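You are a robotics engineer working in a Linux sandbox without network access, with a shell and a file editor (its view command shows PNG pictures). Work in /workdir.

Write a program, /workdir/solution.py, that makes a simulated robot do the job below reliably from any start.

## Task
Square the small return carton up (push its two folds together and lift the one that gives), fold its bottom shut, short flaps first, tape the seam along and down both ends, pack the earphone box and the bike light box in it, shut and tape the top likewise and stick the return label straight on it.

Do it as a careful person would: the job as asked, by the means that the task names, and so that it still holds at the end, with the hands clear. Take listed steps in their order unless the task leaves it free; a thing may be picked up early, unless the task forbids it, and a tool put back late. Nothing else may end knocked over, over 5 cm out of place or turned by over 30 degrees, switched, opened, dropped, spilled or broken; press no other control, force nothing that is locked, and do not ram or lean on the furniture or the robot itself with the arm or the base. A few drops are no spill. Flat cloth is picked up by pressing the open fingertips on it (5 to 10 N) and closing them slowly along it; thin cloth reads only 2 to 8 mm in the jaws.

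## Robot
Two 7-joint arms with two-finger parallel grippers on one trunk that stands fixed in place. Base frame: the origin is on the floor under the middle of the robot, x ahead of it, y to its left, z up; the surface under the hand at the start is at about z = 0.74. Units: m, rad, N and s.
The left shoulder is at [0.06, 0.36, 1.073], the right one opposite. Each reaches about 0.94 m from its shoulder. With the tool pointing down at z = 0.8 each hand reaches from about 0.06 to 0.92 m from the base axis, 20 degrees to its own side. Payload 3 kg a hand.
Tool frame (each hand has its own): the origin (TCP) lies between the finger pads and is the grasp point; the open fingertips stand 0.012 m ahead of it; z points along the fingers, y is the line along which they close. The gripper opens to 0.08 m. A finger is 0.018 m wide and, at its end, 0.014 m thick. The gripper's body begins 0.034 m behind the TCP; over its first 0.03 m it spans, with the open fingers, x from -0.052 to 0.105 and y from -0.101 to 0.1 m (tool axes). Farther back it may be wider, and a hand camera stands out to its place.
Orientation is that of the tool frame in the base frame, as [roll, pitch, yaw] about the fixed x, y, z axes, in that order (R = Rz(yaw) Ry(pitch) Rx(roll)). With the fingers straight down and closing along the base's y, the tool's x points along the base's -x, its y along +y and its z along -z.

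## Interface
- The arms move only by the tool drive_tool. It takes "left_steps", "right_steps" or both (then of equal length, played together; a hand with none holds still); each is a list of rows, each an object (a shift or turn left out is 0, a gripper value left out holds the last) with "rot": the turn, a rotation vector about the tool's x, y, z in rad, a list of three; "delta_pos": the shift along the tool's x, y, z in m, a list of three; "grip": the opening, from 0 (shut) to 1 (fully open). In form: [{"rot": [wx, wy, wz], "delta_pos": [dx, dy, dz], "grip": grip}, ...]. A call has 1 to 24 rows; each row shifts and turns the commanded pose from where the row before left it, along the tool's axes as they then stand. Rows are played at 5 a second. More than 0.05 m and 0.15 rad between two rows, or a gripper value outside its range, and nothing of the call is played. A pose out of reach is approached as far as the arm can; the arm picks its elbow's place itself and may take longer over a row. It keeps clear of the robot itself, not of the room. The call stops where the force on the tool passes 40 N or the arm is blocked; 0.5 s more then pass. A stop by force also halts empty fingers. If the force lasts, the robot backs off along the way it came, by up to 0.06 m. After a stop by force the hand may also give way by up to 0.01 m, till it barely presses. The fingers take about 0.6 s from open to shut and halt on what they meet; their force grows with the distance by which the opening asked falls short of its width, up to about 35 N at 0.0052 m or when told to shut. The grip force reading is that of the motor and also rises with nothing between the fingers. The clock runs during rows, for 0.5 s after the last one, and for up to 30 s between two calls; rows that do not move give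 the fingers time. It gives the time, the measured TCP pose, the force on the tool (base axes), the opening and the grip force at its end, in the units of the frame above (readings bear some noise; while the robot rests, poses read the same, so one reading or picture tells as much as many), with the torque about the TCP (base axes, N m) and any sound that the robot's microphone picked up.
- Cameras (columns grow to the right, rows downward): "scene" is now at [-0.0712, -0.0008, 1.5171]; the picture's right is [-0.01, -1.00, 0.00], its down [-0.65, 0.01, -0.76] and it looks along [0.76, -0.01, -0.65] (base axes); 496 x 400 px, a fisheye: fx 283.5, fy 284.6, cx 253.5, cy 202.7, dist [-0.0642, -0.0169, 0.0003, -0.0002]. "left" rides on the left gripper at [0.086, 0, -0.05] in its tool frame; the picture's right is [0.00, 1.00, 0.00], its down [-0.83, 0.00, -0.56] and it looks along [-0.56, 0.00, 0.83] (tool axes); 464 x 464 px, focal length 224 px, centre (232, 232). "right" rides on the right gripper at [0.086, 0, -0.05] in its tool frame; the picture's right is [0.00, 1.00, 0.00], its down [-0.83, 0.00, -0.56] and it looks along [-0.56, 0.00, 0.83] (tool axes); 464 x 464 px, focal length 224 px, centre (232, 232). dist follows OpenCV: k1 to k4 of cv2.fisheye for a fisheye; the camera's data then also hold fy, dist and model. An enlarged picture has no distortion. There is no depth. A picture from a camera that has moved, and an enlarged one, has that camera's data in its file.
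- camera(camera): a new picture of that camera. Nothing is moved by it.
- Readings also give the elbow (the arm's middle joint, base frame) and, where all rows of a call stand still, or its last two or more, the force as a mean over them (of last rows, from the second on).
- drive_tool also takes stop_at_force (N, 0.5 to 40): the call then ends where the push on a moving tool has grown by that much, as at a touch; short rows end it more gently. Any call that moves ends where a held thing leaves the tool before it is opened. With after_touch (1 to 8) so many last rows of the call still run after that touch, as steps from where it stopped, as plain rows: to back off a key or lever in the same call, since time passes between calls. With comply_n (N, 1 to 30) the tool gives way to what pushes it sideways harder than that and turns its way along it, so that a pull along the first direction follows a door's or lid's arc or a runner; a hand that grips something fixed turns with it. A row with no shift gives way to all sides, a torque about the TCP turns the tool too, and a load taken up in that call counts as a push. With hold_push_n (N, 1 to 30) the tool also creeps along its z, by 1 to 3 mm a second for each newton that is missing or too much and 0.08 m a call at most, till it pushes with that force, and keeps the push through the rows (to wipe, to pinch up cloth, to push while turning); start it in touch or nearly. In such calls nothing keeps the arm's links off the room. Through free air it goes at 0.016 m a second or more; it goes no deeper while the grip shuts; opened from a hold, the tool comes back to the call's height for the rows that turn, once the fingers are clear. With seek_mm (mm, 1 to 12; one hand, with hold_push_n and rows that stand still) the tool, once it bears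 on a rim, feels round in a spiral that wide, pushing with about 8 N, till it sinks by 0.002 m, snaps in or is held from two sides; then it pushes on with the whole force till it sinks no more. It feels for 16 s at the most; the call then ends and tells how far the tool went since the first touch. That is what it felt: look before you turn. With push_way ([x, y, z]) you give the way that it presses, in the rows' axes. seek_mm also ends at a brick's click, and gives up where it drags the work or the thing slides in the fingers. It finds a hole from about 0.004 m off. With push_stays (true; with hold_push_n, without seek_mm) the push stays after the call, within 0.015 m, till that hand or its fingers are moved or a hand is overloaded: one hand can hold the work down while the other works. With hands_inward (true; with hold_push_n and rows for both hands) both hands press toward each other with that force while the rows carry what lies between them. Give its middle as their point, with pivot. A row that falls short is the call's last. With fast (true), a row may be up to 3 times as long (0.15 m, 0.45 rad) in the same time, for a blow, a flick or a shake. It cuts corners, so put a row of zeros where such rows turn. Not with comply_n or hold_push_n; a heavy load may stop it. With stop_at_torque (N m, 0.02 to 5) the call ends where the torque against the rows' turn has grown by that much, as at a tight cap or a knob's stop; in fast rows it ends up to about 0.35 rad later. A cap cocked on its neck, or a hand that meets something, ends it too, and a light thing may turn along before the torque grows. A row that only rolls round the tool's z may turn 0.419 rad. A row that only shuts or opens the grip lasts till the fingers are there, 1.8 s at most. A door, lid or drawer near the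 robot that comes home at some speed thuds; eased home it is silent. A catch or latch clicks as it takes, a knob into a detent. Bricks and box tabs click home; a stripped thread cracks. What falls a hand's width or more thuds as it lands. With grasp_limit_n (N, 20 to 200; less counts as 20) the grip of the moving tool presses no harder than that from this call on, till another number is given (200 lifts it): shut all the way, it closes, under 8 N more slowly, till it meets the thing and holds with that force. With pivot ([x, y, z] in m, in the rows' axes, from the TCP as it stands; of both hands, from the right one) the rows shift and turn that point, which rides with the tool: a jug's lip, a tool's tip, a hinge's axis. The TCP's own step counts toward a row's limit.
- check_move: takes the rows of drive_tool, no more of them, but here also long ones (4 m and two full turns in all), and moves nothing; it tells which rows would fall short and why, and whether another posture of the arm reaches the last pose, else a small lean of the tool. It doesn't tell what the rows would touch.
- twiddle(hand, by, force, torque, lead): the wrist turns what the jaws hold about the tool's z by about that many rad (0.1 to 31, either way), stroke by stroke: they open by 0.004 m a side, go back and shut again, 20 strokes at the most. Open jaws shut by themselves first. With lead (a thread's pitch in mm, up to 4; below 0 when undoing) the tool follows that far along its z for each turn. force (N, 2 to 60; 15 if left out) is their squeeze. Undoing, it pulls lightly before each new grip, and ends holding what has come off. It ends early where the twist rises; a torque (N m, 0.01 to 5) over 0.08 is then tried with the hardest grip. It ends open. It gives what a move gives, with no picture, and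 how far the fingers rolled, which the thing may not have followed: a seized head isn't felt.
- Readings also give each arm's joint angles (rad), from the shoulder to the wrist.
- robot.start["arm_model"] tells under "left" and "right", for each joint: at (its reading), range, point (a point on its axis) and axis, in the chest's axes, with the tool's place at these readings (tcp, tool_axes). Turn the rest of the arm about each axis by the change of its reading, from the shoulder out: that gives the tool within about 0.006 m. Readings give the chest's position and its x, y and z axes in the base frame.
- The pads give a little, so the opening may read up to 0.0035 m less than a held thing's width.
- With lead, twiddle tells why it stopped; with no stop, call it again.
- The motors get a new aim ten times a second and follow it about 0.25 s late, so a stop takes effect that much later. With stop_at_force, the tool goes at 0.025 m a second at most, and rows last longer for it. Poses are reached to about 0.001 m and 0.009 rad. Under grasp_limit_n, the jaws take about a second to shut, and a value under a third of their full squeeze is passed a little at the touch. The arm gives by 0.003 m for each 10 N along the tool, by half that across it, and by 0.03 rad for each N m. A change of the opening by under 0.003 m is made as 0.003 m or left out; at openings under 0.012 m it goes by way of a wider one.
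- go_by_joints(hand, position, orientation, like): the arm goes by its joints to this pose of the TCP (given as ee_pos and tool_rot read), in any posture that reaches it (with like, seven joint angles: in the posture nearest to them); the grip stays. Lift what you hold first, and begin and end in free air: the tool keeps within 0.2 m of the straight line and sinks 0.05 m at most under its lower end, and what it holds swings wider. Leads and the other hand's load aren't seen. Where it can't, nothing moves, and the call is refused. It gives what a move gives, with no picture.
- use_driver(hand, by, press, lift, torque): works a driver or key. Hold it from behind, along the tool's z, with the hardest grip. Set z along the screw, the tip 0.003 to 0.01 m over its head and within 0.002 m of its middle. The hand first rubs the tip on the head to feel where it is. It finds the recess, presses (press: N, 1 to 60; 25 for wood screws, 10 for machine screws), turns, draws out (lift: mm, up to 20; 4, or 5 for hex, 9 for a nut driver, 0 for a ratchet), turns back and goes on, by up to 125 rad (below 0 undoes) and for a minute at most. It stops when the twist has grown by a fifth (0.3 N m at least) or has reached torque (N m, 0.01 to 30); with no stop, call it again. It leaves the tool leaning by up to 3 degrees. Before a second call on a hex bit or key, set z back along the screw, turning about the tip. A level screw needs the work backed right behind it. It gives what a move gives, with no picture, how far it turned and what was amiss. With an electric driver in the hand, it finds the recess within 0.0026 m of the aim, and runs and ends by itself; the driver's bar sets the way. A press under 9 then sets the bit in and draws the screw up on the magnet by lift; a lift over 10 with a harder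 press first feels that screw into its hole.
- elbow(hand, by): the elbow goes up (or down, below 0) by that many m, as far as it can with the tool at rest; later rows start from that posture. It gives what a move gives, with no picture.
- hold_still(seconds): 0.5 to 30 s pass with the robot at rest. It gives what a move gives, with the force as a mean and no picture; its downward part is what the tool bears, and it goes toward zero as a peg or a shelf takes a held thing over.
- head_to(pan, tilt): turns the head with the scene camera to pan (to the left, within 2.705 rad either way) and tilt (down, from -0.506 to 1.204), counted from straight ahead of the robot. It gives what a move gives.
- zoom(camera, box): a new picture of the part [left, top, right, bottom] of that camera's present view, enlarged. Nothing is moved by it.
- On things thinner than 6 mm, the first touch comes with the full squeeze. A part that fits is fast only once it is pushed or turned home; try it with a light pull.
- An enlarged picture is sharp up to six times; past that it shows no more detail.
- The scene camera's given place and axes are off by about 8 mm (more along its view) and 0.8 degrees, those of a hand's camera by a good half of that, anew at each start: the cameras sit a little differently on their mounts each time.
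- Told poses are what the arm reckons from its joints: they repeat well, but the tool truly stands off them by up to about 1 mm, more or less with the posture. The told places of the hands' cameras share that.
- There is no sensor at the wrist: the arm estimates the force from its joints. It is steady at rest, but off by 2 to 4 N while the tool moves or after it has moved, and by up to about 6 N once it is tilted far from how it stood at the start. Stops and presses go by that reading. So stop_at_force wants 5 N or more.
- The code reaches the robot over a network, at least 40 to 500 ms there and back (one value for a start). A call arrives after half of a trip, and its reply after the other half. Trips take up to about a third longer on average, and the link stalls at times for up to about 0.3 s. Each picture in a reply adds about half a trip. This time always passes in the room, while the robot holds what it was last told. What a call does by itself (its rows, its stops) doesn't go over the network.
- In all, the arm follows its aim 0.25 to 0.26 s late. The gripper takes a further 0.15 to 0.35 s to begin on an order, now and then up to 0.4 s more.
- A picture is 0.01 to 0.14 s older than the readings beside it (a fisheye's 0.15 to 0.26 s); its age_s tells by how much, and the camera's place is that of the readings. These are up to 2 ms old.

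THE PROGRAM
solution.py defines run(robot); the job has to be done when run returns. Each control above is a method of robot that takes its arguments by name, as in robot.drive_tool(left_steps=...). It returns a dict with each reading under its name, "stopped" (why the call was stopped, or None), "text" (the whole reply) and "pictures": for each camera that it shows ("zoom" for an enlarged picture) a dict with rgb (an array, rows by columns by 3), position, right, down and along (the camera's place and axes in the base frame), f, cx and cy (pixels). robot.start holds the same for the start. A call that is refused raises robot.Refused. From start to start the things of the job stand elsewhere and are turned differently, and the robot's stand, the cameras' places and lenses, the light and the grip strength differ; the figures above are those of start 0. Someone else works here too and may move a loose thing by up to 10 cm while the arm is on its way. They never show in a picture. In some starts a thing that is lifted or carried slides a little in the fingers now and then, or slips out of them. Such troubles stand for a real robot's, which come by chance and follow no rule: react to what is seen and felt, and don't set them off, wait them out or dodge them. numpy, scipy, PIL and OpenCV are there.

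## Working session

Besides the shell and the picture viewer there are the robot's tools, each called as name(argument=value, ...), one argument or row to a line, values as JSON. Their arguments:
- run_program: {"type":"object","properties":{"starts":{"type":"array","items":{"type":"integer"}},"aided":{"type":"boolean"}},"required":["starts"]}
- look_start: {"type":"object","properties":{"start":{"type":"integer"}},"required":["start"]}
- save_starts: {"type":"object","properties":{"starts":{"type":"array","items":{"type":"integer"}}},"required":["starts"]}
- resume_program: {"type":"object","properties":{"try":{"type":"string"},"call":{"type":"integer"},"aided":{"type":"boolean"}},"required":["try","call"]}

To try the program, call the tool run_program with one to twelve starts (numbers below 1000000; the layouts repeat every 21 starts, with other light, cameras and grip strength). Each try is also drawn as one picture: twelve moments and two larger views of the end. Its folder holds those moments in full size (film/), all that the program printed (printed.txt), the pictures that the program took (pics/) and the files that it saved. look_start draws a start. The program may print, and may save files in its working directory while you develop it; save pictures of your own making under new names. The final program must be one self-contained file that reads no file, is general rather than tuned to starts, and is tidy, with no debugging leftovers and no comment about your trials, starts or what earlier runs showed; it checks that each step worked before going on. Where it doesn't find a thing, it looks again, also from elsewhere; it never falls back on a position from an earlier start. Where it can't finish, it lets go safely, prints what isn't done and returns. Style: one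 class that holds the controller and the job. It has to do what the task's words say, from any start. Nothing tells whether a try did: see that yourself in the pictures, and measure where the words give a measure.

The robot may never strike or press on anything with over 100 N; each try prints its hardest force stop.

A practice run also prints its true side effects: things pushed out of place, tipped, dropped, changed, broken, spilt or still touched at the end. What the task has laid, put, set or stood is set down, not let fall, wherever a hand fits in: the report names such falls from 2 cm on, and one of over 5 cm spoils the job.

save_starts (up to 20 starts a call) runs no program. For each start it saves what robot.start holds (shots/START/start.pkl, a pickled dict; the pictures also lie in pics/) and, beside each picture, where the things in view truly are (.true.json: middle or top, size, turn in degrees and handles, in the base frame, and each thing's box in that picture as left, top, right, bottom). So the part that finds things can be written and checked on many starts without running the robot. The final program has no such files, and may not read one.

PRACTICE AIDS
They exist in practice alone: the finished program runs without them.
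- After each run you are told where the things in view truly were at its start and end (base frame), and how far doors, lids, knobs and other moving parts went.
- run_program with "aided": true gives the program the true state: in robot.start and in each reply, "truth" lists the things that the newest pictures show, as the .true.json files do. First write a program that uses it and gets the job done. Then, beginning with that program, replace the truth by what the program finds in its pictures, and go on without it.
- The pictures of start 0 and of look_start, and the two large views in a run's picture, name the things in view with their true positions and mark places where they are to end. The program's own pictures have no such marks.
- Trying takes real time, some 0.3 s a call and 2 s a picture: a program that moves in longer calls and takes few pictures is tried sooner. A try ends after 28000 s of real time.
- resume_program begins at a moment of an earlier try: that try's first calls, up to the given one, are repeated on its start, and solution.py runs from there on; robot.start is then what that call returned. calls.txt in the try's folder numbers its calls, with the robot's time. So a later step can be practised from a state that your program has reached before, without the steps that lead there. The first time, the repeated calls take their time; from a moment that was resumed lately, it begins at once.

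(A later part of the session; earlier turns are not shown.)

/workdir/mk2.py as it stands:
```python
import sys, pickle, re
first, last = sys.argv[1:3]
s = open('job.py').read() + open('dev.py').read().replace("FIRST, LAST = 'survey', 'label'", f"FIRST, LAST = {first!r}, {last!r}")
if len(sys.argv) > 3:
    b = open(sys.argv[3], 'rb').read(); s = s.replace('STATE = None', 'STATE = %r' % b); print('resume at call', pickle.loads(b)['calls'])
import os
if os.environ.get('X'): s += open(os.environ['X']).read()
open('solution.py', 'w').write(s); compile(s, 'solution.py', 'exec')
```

run_program(
  starts=[7,4,5],
  aided=true,
)

```text
start 7: the program ran to its end; ended at 213 s after 100 calls; force stops 0; side effects: none; picture: runs/067_start7/film.png
truly, at the start (base frame, m): small return carton middle [0.678, 0.144, 0.742], turned -95.0 degrees; earphone box middle [0.599, 0.476, 0.757], turned 149.0 degrees; small return carton inside top [0.636, 0.147, 0.818], turned -95.0 degrees; bike light box middle [0.845, 0.339, 0.76], turned 141.0 degrees; return label middle [0.738, -0.375, 0.815], turned -90.0 degrees; small return carton back bottom flap middle [0.58, 0.002, 0.751], turned to 0.0 degrees (shut 90.0, open 0.0); small return carton left bottom flap middle [0.599, 0.186, 0.748], turned to 0.0 degrees (shut 90.0, open 0.0); small return carton back wall middle [0.666, -0.006, 0.751], turned to 178.0 degrees (shut 90.0, open 0.0); small return carton left wall middle [0.681, 0.179, 0.748], turned to 2.0 degrees (shut 90.0, open 0.0); small return carton front bottom flap middle [0.592, 0.151, 0.742], turned to 0.0 degrees (shut 90.0, open 0.0); small return carton left top flap middle [0.763, 0.172, 0.748], turned to 0.0 degrees (shut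 90.0, open 0.0); small return carton back top flap middle [0.752, -0.013, 0.751], turned to 0.0 degrees (shut 90.0, open 0.0); red tape gun middle [0.719, -0.212, 0.769], turned 0.0 degrees; small return carton front top flap middle [0.764, 0.137, 0.742], turned to 0.0 degrees (shut 90.0, open 0.0)
truly, at the end (base frame, m): small return carton middle [0.65, 0.104, 0.864], turned 168.0 degrees; earphone box middle [0.599, 0.476, 0.757], turned 149.0 degrees; small return carton inside top [0.634, 0.029, 0.906], turned 168.0 degrees; bike light box middle [0.759, 0.467, 0.76], turned -180.0 degrees; return label middle [0.738, -0.375, 0.815], turned -90.0 degrees; small return carton back bottom flap middle [0.611, -0.046, 0.95], turned to -1.5 degrees (shut 90.0, open 0.0); small return carton front bottom flap middle [0.65, 0.105, 0.95], turned to -1.5 degrees (shut 90.0, open 0.0); small return carton right bottom flap middle [0.555, 0.045, 0.924], turned to 65.2 degrees (shut 90.0, open 0.0); small return carton right wall middle [0.521, 0.053, 0.864], turned to 87.4 degrees (shut 90.0, open 0.0); small return carton back wall middle [0.611, -0.045, 0.864], turned to 92.6 degrees (shut 90.0, open 0.0); small return carton left bottom flap middle [0.705, 0.015, 0.921], turned to 69.8 degrees (shut 90.0, open 0.0); small return carton left wall middle [0.74, 0.006, 0.864], turned to 87.4 degrees (shut 90.0, open 0.0); small return carton right top flap middle [0.521, 0.054, 0.782], turned to 0.0 degrees (shut 90.0, open 0.0); small return carton back top flap middle [0.611, -0.045, 0.778], turned to 0.0 degrees (shut 90.0, open 0.0); small return carton front top flap middle [0.65, 0.103, 0.778], turned to 1.3 degrees (shut 90.0, open 0.0)
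truly, parts that move: small return carton back bottom flap turns from 90 (shut) to 0 (open) degrees: 0 at the start, -6.4 to 0.2 on the way, -1.5 at the end; small return carton left bottom flap turns from 90 (shut) to 0 (open) degrees: 0 at the start, -0.3 to 122.3 on the way, 69.8 at the end; small return carton back wall turns from 90 (shut) to 0 (open) degrees: 178 at the start, 45 to 178 on the way, 92.6 at the end; small return carton left wall turns from 90 (shut) to 0 (open) degrees: 2 at the start, 2 to 135 on the way, 87.4 at the end; small return carton front bottom flap turns from 90 (shut) to 0 (open) degrees: 0 at the start, -4.7 to 0.1 on the way, -1.5 at the end; small return carton left top flap turns from 90 (shut) to 0 (open) degrees: 0 at the start, 0 to 0 on the way, 0 at the end; small return carton back top flap turns from 90 (shut) to 0 (open) degrees: 0 at the start, 0 to 0.5 on the way, 0 at the end; small return carton front top flap turns from 90 (shut) to 0 (open) degrees: 0 at the start, 0 to 1.3 on the way, 1.3 at the end

start 4: the program ran to its end; ended at 303 s after 162 calls; force stops 0; side effects: none; picture: runs/067_start4/film.png
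truly, at the start (base frame, m): small return carton middle [0.655, 0.216, 0.742], turned -69.0 degrees; earphone box middle [0.607, 0.414, 0.757], turned -32.0 degrees; small return carton inside top [0.615, 0.2, 0.818], turned -69.0 degrees; bike light box middle [0.798, 0.469, 0.76], turned -116.0 degrees; return label middle [0.718, -0.36, 0.815], turned -64.0 degrees; small return carton back bottom flap middle [0.629, 0.045, 0.751], turned to 0.0 degrees (shut 90.0, open 0.0); small return carton right bottom flap middle [0.646, 0.013, 0.744], turned to -0.0 degrees (shut 90.0, open 0.0); small return carton back wall middle [0.709, 0.076, 0.751], turned to 178.0 degrees (shut 90.0, open 0.0); red tape gun middle [0.738, -0.129, 0.769], turned -5.0 degrees; small return carton front bottom flap middle [0.574, 0.184, 0.742], turned to 0.0 degrees (shut 90.0, open 0.0); small return carton left bottom flap middle [0.565, 0.218, 0.748], turned to 0.0 degrees (shut 90.0, open 0.0); small return carton left wall middle [0.642, 0.248, 0.748], turned to 2.0 degrees (shut 90.0, open 0.0); small return carton back top flap middle [0.79, 0.108, 0.751], turned to 0.0 degrees (shut 90.0, open 0.0); label feeder middle [0.748, -0.346, 0.777], turned -64.0 degrees; small return carton left top flap middle [0.719, 0.278, 0.748], turned to 0.0 degrees (shut 90.0, open 0.0)
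truly, at the end (base frame, m): small return carton middle [0.64, 0.159, 0.864], turned 170.0 degrees; earphone box middle [0.63, 0.523, 0.757], turned 0.0 degrees; small return carton inside top [0.627, 0.083, 0.906], turned 170.0 degrees; bike light box middle [0.76, 0.523, 0.76], turned 180.0 degrees; return label middle [0.718, -0.36, 0.815], turned -64.0 degrees; small return carton back bottom flap middle [0.608, 0.008, 0.95], turned to -1.3 degrees (shut 90.0, open 0.0); small return carton front bottom flap middle [0.641, 0.16, 0.95], turned to -1.4 degrees (shut 90.0, open 0.0); small return carton right bottom flap middle [0.549, 0.096, 0.922], turned to 68.6 degrees (shut 90.0, open 0.0); small return carton back wall middle [0.608, 0.009, 0.864], turned to 92.5 degrees (shut 90.0, open 0.0); small return carton right wall middle [0.514, 0.103, 0.864], turned to 87.5 degrees (shut 90.0, open 0.0); small return carton left bottom flap middle [0.699, 0.072, 0.92], turned to 71.4 degrees (shut 90.0, open 0.0); small return carton left wall middle [0.734, 0.065, 0.864], turned to 87.5 degrees (shut 90.0, open 0.0); small return carton right top flap middle [0.514, 0.103, 0.782], turned to -0.0 degrees (shut 90.0, open 0.0); small return carton back top flap middle [0.608, 0.009, 0.778], turned to 0.3 degrees (shut 90.0, open 0.0); small return carton front top flap middle [0.64, 0.158, 0.778], turned to 1.1 degrees (shut 90.0, open 0.0)
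truly, parts that move: small return carton back bottom flap turns from 90 (shut) to 0 (open) degrees: 0 at the start, -4.8 to 0.2 on the way, -1.3 at the end; small return carton right bottom flap turns from 90 (shut) to 0 (open) degrees: -0 at the start, -0 to 116 on the way, 68.6 at the end; small return carton back wall turns from 90 (shut) to 0 (open) degrees: 178 at the start, 45 to 178 on the way, 92.5 at the end; small return carton front bottom flap turns from 90 (shut) to 0 (open) degrees: 0 at the start, -3.4 to 0.2 on the way, -1.4 at the end; small return carton left bottom flap turns from 90 (shut) to 0 (open) degrees: 0 at the start, -0.4 to 120.7 on the way, 71.4 at the end; small return carton left wall turns from 90 (shut) to 0 (open) degrees: 2 at the start, 2 to 135 on the way, 87.5 at the end; small return carton back top flap turns from 90 (shut) to 0 (open) degrees: 0 at the start, 0 to 0.5 on the way, 0.3 at the end; small return carton left top flap turns from 90 (shut) to 0 (open) degrees: 0 at the start, 0 to 0 on the way, 0 at the end
Mishap: stopped in row 3 (left hand): the held thing left the tool; the commanded pose is now the measured one
Mishap: forced

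start 5: the program ran to its end; ended at 362 s after 167 calls; force stops 0; side effects: none; picture: runs/067_start5/film.png
truly, at the start (base frame, m): earphone box middle [0.874, 0.263, 0.757], turned 32.0 degrees; small return carton inside top [0.62, 0.2, 0.818], turned -83.0 degrees; bike light box middle [0.654, 0.399, 0.76], turned 148.0 degrees; return label middle [0.817, -0.381, 0.815], turned -128.0 degrees; small return carton left bottom flap middle [0.576, 0.23, 0.748], turned to 0.0 degrees (shut 90.0, open 0.0); small return carton front bottom flap middle [0.576, 0.195, 0.742], turned to 0.0 degrees (shut 90.0, open 0.0); small return carton back bottom flap middle [0.595, 0.046, 0.751], turned to 0.0 degrees (shut 90.0, open 0.0); small return carton left wall middle [0.658, 0.24, 0.748], turned to 2.0 degrees (shut 90.0, open 0.0); small return carton back wall middle [0.68, 0.056, 0.751], turned to 178.0 degrees (shut 90.0, open 0.0); small return carton left top flap middle [0.74, 0.25, 0.748], turned to 0.0 degrees (shut 90.0, open 0.0); small return carton front top flap middle [0.748, 0.216, 0.742], turned to 0.0 degrees (shut 90.0, open 0.0)
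truly, at the end (base frame, m): small return carton middle [0.655, 0.12, 0.864], turned 167.0 degrees; earphone box middle [0.76, 0.474, 0.757], turned -1.0 degrees; small return carton inside top [0.637, 0.046, 0.906], turned 167.0 degrees; bike light box middle [0.63, 0.474, 0.76], turned 180.0 degrees; return label middle [0.817, -0.381, 0.815], turned -128.0 degrees; small return carton front bottom flap middle [0.655, 0.121, 0.95], turned to -1.4 degrees (shut 90.0, open 0.0); small return carton back bottom flap middle [0.613, -0.029, 0.95], turned to -1.4 degrees (shut 90.0, open 0.0); small return carton right bottom flap middle [0.56, 0.062, 0.921], turned to 69.8 degrees (shut 90.0, open 0.0); small return carton back wall middle [0.613, -0.028, 0.864], turned to 92.6 degrees (shut 90.0, open 0.0); small return carton right wall middle [0.525, 0.072, 0.864], turned to 87.4 degrees (shut 90.0, open 0.0); small return carton left bottom flap middle [0.708, 0.031, 0.919], turned to 72.9 degrees (shut 90.0, open 0.0); small return carton left wall middle [0.743, 0.021, 0.864], turned to 87.4 degrees (shut 90.0, open 0.0); small return carton right top flap middle [0.525, 0.072, 0.782], turned to -0.0 degrees (shut 90.0, open 0.0); small return carton front top flap middle [0.654, 0.12, 0.778], turned to 0.9 degrees (shut 90.0, open 0.0); small return carton back top flap middle [0.614, -0.027, 0.778], turned to 0.2 degrees (shut 90.0, open 0.0)
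truly, parts that move: small return carton left bottom flap turns from 90 (shut) to 0 (open) degrees: 0 at the start, -0.4 to 122.7 on the way, 72.9 at the end; small return carton front bottom flap turns from 90 (shut) to 0 (open) degrees: 0 at the start, -2 to 0.1 on the way, -1.4 at the end; small return carton back bottom flap turns from 90 (shut) to 0 (open) degrees: 0 at the start, -2.5 to 0.2 on the way, -1.4 at the end; small return carton left wall turns from 90 (shut) to 0 (open) degrees: 2 at the start, 2 to 135 on the way, 87.4 at the end; small return carton back wall turns from 90 (shut) to 0 (open) degrees: 178 at the start, 45 to 178 on the way, 92.6 at the end; small return carton left top flap turns from 90 (shut) to 0 (open) degrees: 0 at the start, 0 to 0 on the way, 0 at the end; small return carton front top flap turns from 90 (shut) to 0 (open) degrees: 0 at the start, 0 to 1 on the way, 0.9 at the end; small return carton back top flap turns from 90 (shut) to 0 (open) degrees: 0 at the start, 0 to 0.7 on the way, 0.2 at the end
Mishap: forced
```

```bash
cd /workdir && for s in 7 4 5; do echo "--- $s"; sed -n '/aborts/,$p' runs/067_start$s/log.txt | grep -v "^  File\|^    [a-z~]\|^     \|^Traceback\|^$" | sed -E 's/ +/ /g; s/\[ /[/g; s/ \]/]/g; s/\. / /g; s/\.\]/]/g' | cut -c1-170; done
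```

```text
--- 7
aborts 0
[57 #42] match 0.96 0.0 ('flat', (0, 0, 0, 0)):
[57 #42] found carton: (0.673 0.072 -4.1) | | back wall [0.666, -0.006, 0.751] -4.6
 > slide_flat #42
[75 #50] match 0.98 0.0 ('flat', (0, 0, 0, 0)):
[75 #50] found carton: (0.656 0.136 -0.1) | | back wall [0.655, 0.059, 0.751] -0.6
 > push_folds_together #50
[84 #53] squeezed: l e[0.4 8.1 -0.7] F[-1 19 2] w54.8 r e[2.4 -9 -0.9] F[-0 -17 1] w55.5
[95 #57] pinned: l e[0 -1 -0.5] F[0 2 -0] w54.8 r e[0.2 0.6 7.3] F[-3 -1 13] w55.5
[105 #60] overbent: r e[0.9 -0.5 4.3] F[1 -2 9] w55.5
[138 #69] match 0.81 2.4 ('lying', (0, 0, 0, 0)):
[138 #69] found carton: (0.655 0.108 0.7) | lw=92.6 | back wall [0.655, 0.109, 0.895] -0.0
 > lift_tube #69
[150 #74] pinched: l e[0.3 0.4 0.1] F[1 0 1] w79.5 r e[0.2 -0.4 0.1] F[0 -3 -1] w3.3
[174 #85] match 0.97 2.9 ('bottom up', (0, 0, 0, 0)):
[174 #85] found carton: (0.634 0.037 -14.7) | lw=86.9 | d[-0.1 -2.3] -0.3
 > fold_short_flaps #85
[184 #88] trued: l e[0.2 0.6 -0.3] F[0 -1 0] w3.3 r e[-0.4 -0.2 -0.4] F[1 0 1] w3.3
[203 #94] short flaps held: l e[2.3 1.3 2.3] F[7 3 15] w79.9 r e[-1.3 -0.8 5.6] F[-4 -3 15] w79.9
[212 #100] match 0.96 2.6 ('bottom up', (0, 0, 69, 69)):
[212 #100] found carton: (0.631 0.031 -11.6) | lb=69.8 lw=87.4 rb=65.2 | d[-0.6 -1.5] -0.5
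--- 4
aborts 1
[98 #74] match 0.91 0.0 ('flat', (0, 0, 0, 0)):
[98 #74] found carton: (0.685 0.146 22.0) | | back wall [0.709, 0.076, 0.751] 21.7
 > slide_flat #74
[117 #83] match 0.87 0.0 ('flat', (0, 0, 0, 0)):
[117 #83] found carton: (0.659 0.189 -0.8) | | back wall [0.655, 0.114, 0.751] -1.1
 > push_folds_together #83
[125 #86] squeezed: l e[0.2 8.7 1.2] F[0 17 -1] w55.1 r e[2 -8.4 -1] F[2 -20 -0] w54.9
[136 #90] pinned: l e[0.1 -0.6 0.3] F[-1 2 -1] w55.1 r e[0.2 0.1 6.5] F[1 -4 7] w55.1
 !! MISHAP forced ['push_folds_together', 'report']
[154 #100] match 0.95 -48.6 ('lying', (0, 0, 0, 0)):
[157 #103] match 0.93 -48.8 ('lying', (0, 0, 0, 0)):
[157 #103] found carton: (0.661 0.113 0.6) | lw=39.8 | back wall [0.66, 0.056, 0.842] -0.0
 > slide_flat #103
[173 #111] match 0.89 -82.9 ('lying', (0, 0, 0, 0)):
[173 #111] found carton: (0.657 0.211 -1.5) | lw=5.8 | back wall [0.654, 0.134, 0.761] -1.1
 > push_folds_together #111
[181 #114] squeezed: l e[-1.2 9 0.1] F[0 18 -1] w55.1 r e[2.4 -8.3 -0.3] F[1 -20 2] w55.1
[192 #118] pinned: l e[-1.1 -0.7 -0.2] F[-1 2 -1] w55.1 r e[-0.5 1.4 6.3] F[-1 -5 12] w55.1
[202 #121] overbent: r e[0 0.4 3.6] F[1 -4 7] w55.1
[234 #130] match 0.93 2.9 ('lying', (0, 0, 0, 0)):
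[234 #130] found carton: (0.658 0.110 0.5) | lw=92.7 | back wall [0.657, 0.112, 0.895] -0.0
 > lift_tube #130
[245 #135] pinched: l e[-0 -0.2 0] F[0 0 -0] w80.1 r e[-0.3 -0.6 0.1] F[1 -2 1] w3.4
[265 #146] match 0.96 3.2 ('bottom up', (0, 0, 0, 0)):
[265 #146] found carton: (0.627 0.089 -10.9) | lw=86.7 | d[-0.7 -0.1] -0.1
 > fold_short_flaps #146
[274 #149] trued: l e[0.1 -0.4 0.5] F[0 -0 -1] w3.1 r e[-0.1 -0.1 0.2] F[1 -3 1] w3.4
[293 #155] short flaps held: l e[2.4 0.3 2.4] F[3 1 6] w80.1 r e[-1.2 -0.4 5] F[0 -4 7] w80.1
[302 #162] match 0.95 2.8 ('bottom up', (0, 0, 69, 69)):
[302 #162] found carton: (0.625 0.084 -9.2) | lb=71.4 lw=87.5 rb=68.6 | d[-1.2 0.3] -0.6
--- 5
aborts 1
[143 #83] match 0.88 0.0 ('flat', (0, 0, 0, 0)):
[143 #83] found carton: (0.671 0.132 7.9) | | back wall [0.68, 0.056, 0.751] 7.5
 > slide_flat #83
[163 #92] match 0.84 0.0 ('flat', (0, 0, 0, 0)):
[163 #92] found carton: (0.658 0.142 -0.6) | | back wall [0.656, 0.066, 0.751] -1.1
 > push_folds_together #92
[172 #95] squeezed: l e[0.5 9 0.7] F[-1 18 -1] w55.2 r e[2 -7.6 -0] F[0 -17 3] w55.2
[184 #99] pinned: l e[-0.5 -0.2 -0.2] F[1 -1 -2] w55.5 r e[0.4 1.4 7] F[-2 -0 11] w55.2
 !! MISHAP forced ['push_folds_together', 'report']
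[202 #109] match 0.96 -48.3 ('lying', (0, 0, 0, 0)):
[202 #109] found carton: (0.657 0.114 0.6) | lw=40.7 | back wall [0.658, 0.055, 0.843] -0.0
 > slide_flat #109
[221 #117] match 0.85 -82.3 ('lying', (0, 0, 0, 0)):
[221 #117] found carton: (0.657 0.163 -1.3) | lw=6.1 | back wall [0.656, 0.085, 0.762] -1.1
 > push_folds_together #117
[232 #120] squeezed: l e[0.1 8.3 0.4] F[-1 16 -1] w56.4 r e[2.2 -8.6 -0.9] F[3 -15 2] w54.9
[244 #124] pinned: l e[-0.2 -0.3 -0.2] F[1 -2 -1] w56.4 r e[0.2 0.6 7.1] F[0 -1 13] w55.2
[254 #127] overbent: r e[0.7 -1.3 4.2] F[0 -1 9] w54.9
[288 #136] match 0.96 2.8 ('lying', (0, 0, 0, 0)):
[288 #136] found carton: (0.655 0.106 0.3) | lw=92.7 | back wall [0.655, 0.107, 0.895] -0.0
 > lift_tube #136
[300 #141] pinched: l e[-0.1 -0.2 -0.1] F[-1 2 -0] w80.0 r e[0.5 -0.1 -0.1] F[2 8 3] w3.4
[322 #152] match 0.99 3.3 ('bottom up', (0, 0, 0, 0)):
[322 #152] found carton: (0.635 0.042 -14.7) | lw=86.5 | d[-0.2 -1.2] -0.3
 > fold_short_flaps #152
[332 #155] trued: l e[0.1 -0.2 -0.1] F[1 -0 -0] w3.4 r e[-0.1 0.1 0.4] F[0 2 1] w3.4
[352 #161] short flaps held: l e[1.6 0.2 2.2] F[1 -1 8] w79.7 r e[-1.3 0.2 5.8] F[-2 3 9] w80.0
[361 #167] match 0.95 2.5 ('bottom up', (0, 0, 69, 69)):
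[361 #167] found carton: (0.634 0.048 -12.7) | lb=72.9 lw=87.4 rb=69.8 | d[-0.1 -1.7] -0.7
```

```bash
cd /workdir && sed -n '1,/aborts/p' runs/067_start5/log.txt | grep -v "match\|pads\|mounts" | sed -E 's/ +/ /g; s/\[ /[/g; s/ \]/]/g; s/\. / /g; s/\.\]/]/g' | cut -c1-150 | tail -18; python3 mk2.py survey label; cp job.py tmp/job_068.py
```

```text
[42 #28] gripped bike light box: l e[0.2 0.1 -0.3] F[-2 -1 -1] w45.3 grip 0.1 18.4
[55 #37] see bike light box 0.43 1.00 True: (0.625 0.477 90.2) d[4.7 -3.1] -0.2 tilt 0 z 0.76
[57 #39] see earphone box 0.53 1.00 True: (0.870 0.268 122.5) d[3.7 -5] -0.5 tilt 0 z 0.757
 > draw_box_nearer ('earphone box',) #39
[64 #42] see earphone box 0.64 1.00 True: (0.872 0.263 121.8) d[1.8 0.3] 0.2 tilt 0 z 0.757
[70 #44] box pressed: l e[0.2 0 -0.3] F[1 -1 2] w0.0
[73 #45] box drawn: l e[0.1 -0.1 -0.7] F[2 -1 -0] w0.0
[84 #50] see earphone box 0.53 1.00 True: (0.922 0.298 124.2) d[4.2 -5.5] -0.2 tilt 0 z 0.757
 > draw_box_nearer ('earphone box',) #51
[93 #54] see earphone box 0.66 1.00 True: (0.925 0.293 124.4) d[1 0] -0.4 tilt 0 z 0.757
[98 #56] box pressed: l e[-0.2 -0.5 2.6] F[-0 0 7] w0.0
[101 #57] box drawn: l e[0.2 0.1 2.3] F[3 -1 5] w0.0
[111 #62] see earphone box 0.55 0.93 True: (0.816 0.299 124.6) d[3.7 -4.5] -0.6 tilt 0 z 0.757
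 > move_box ('earphone box',) #63
[118 #66] see earphone box 0.68 1.00 True: (0.820 0.294 124.6) d[-0.3 0.3] -0.6 tilt 0 z 0.757
[124 #68] gripped earphone box: l e[0.3 -0.1 -0.3] F[-0 -2 -1] w53.3 grip 0.1 19.0
[138 #78] see earphone box 0.51 1.00 True: (0.756 0.478 89.7) d[4 -4.5] -0.7 tilt 0 z 0.757
aborts 1
```

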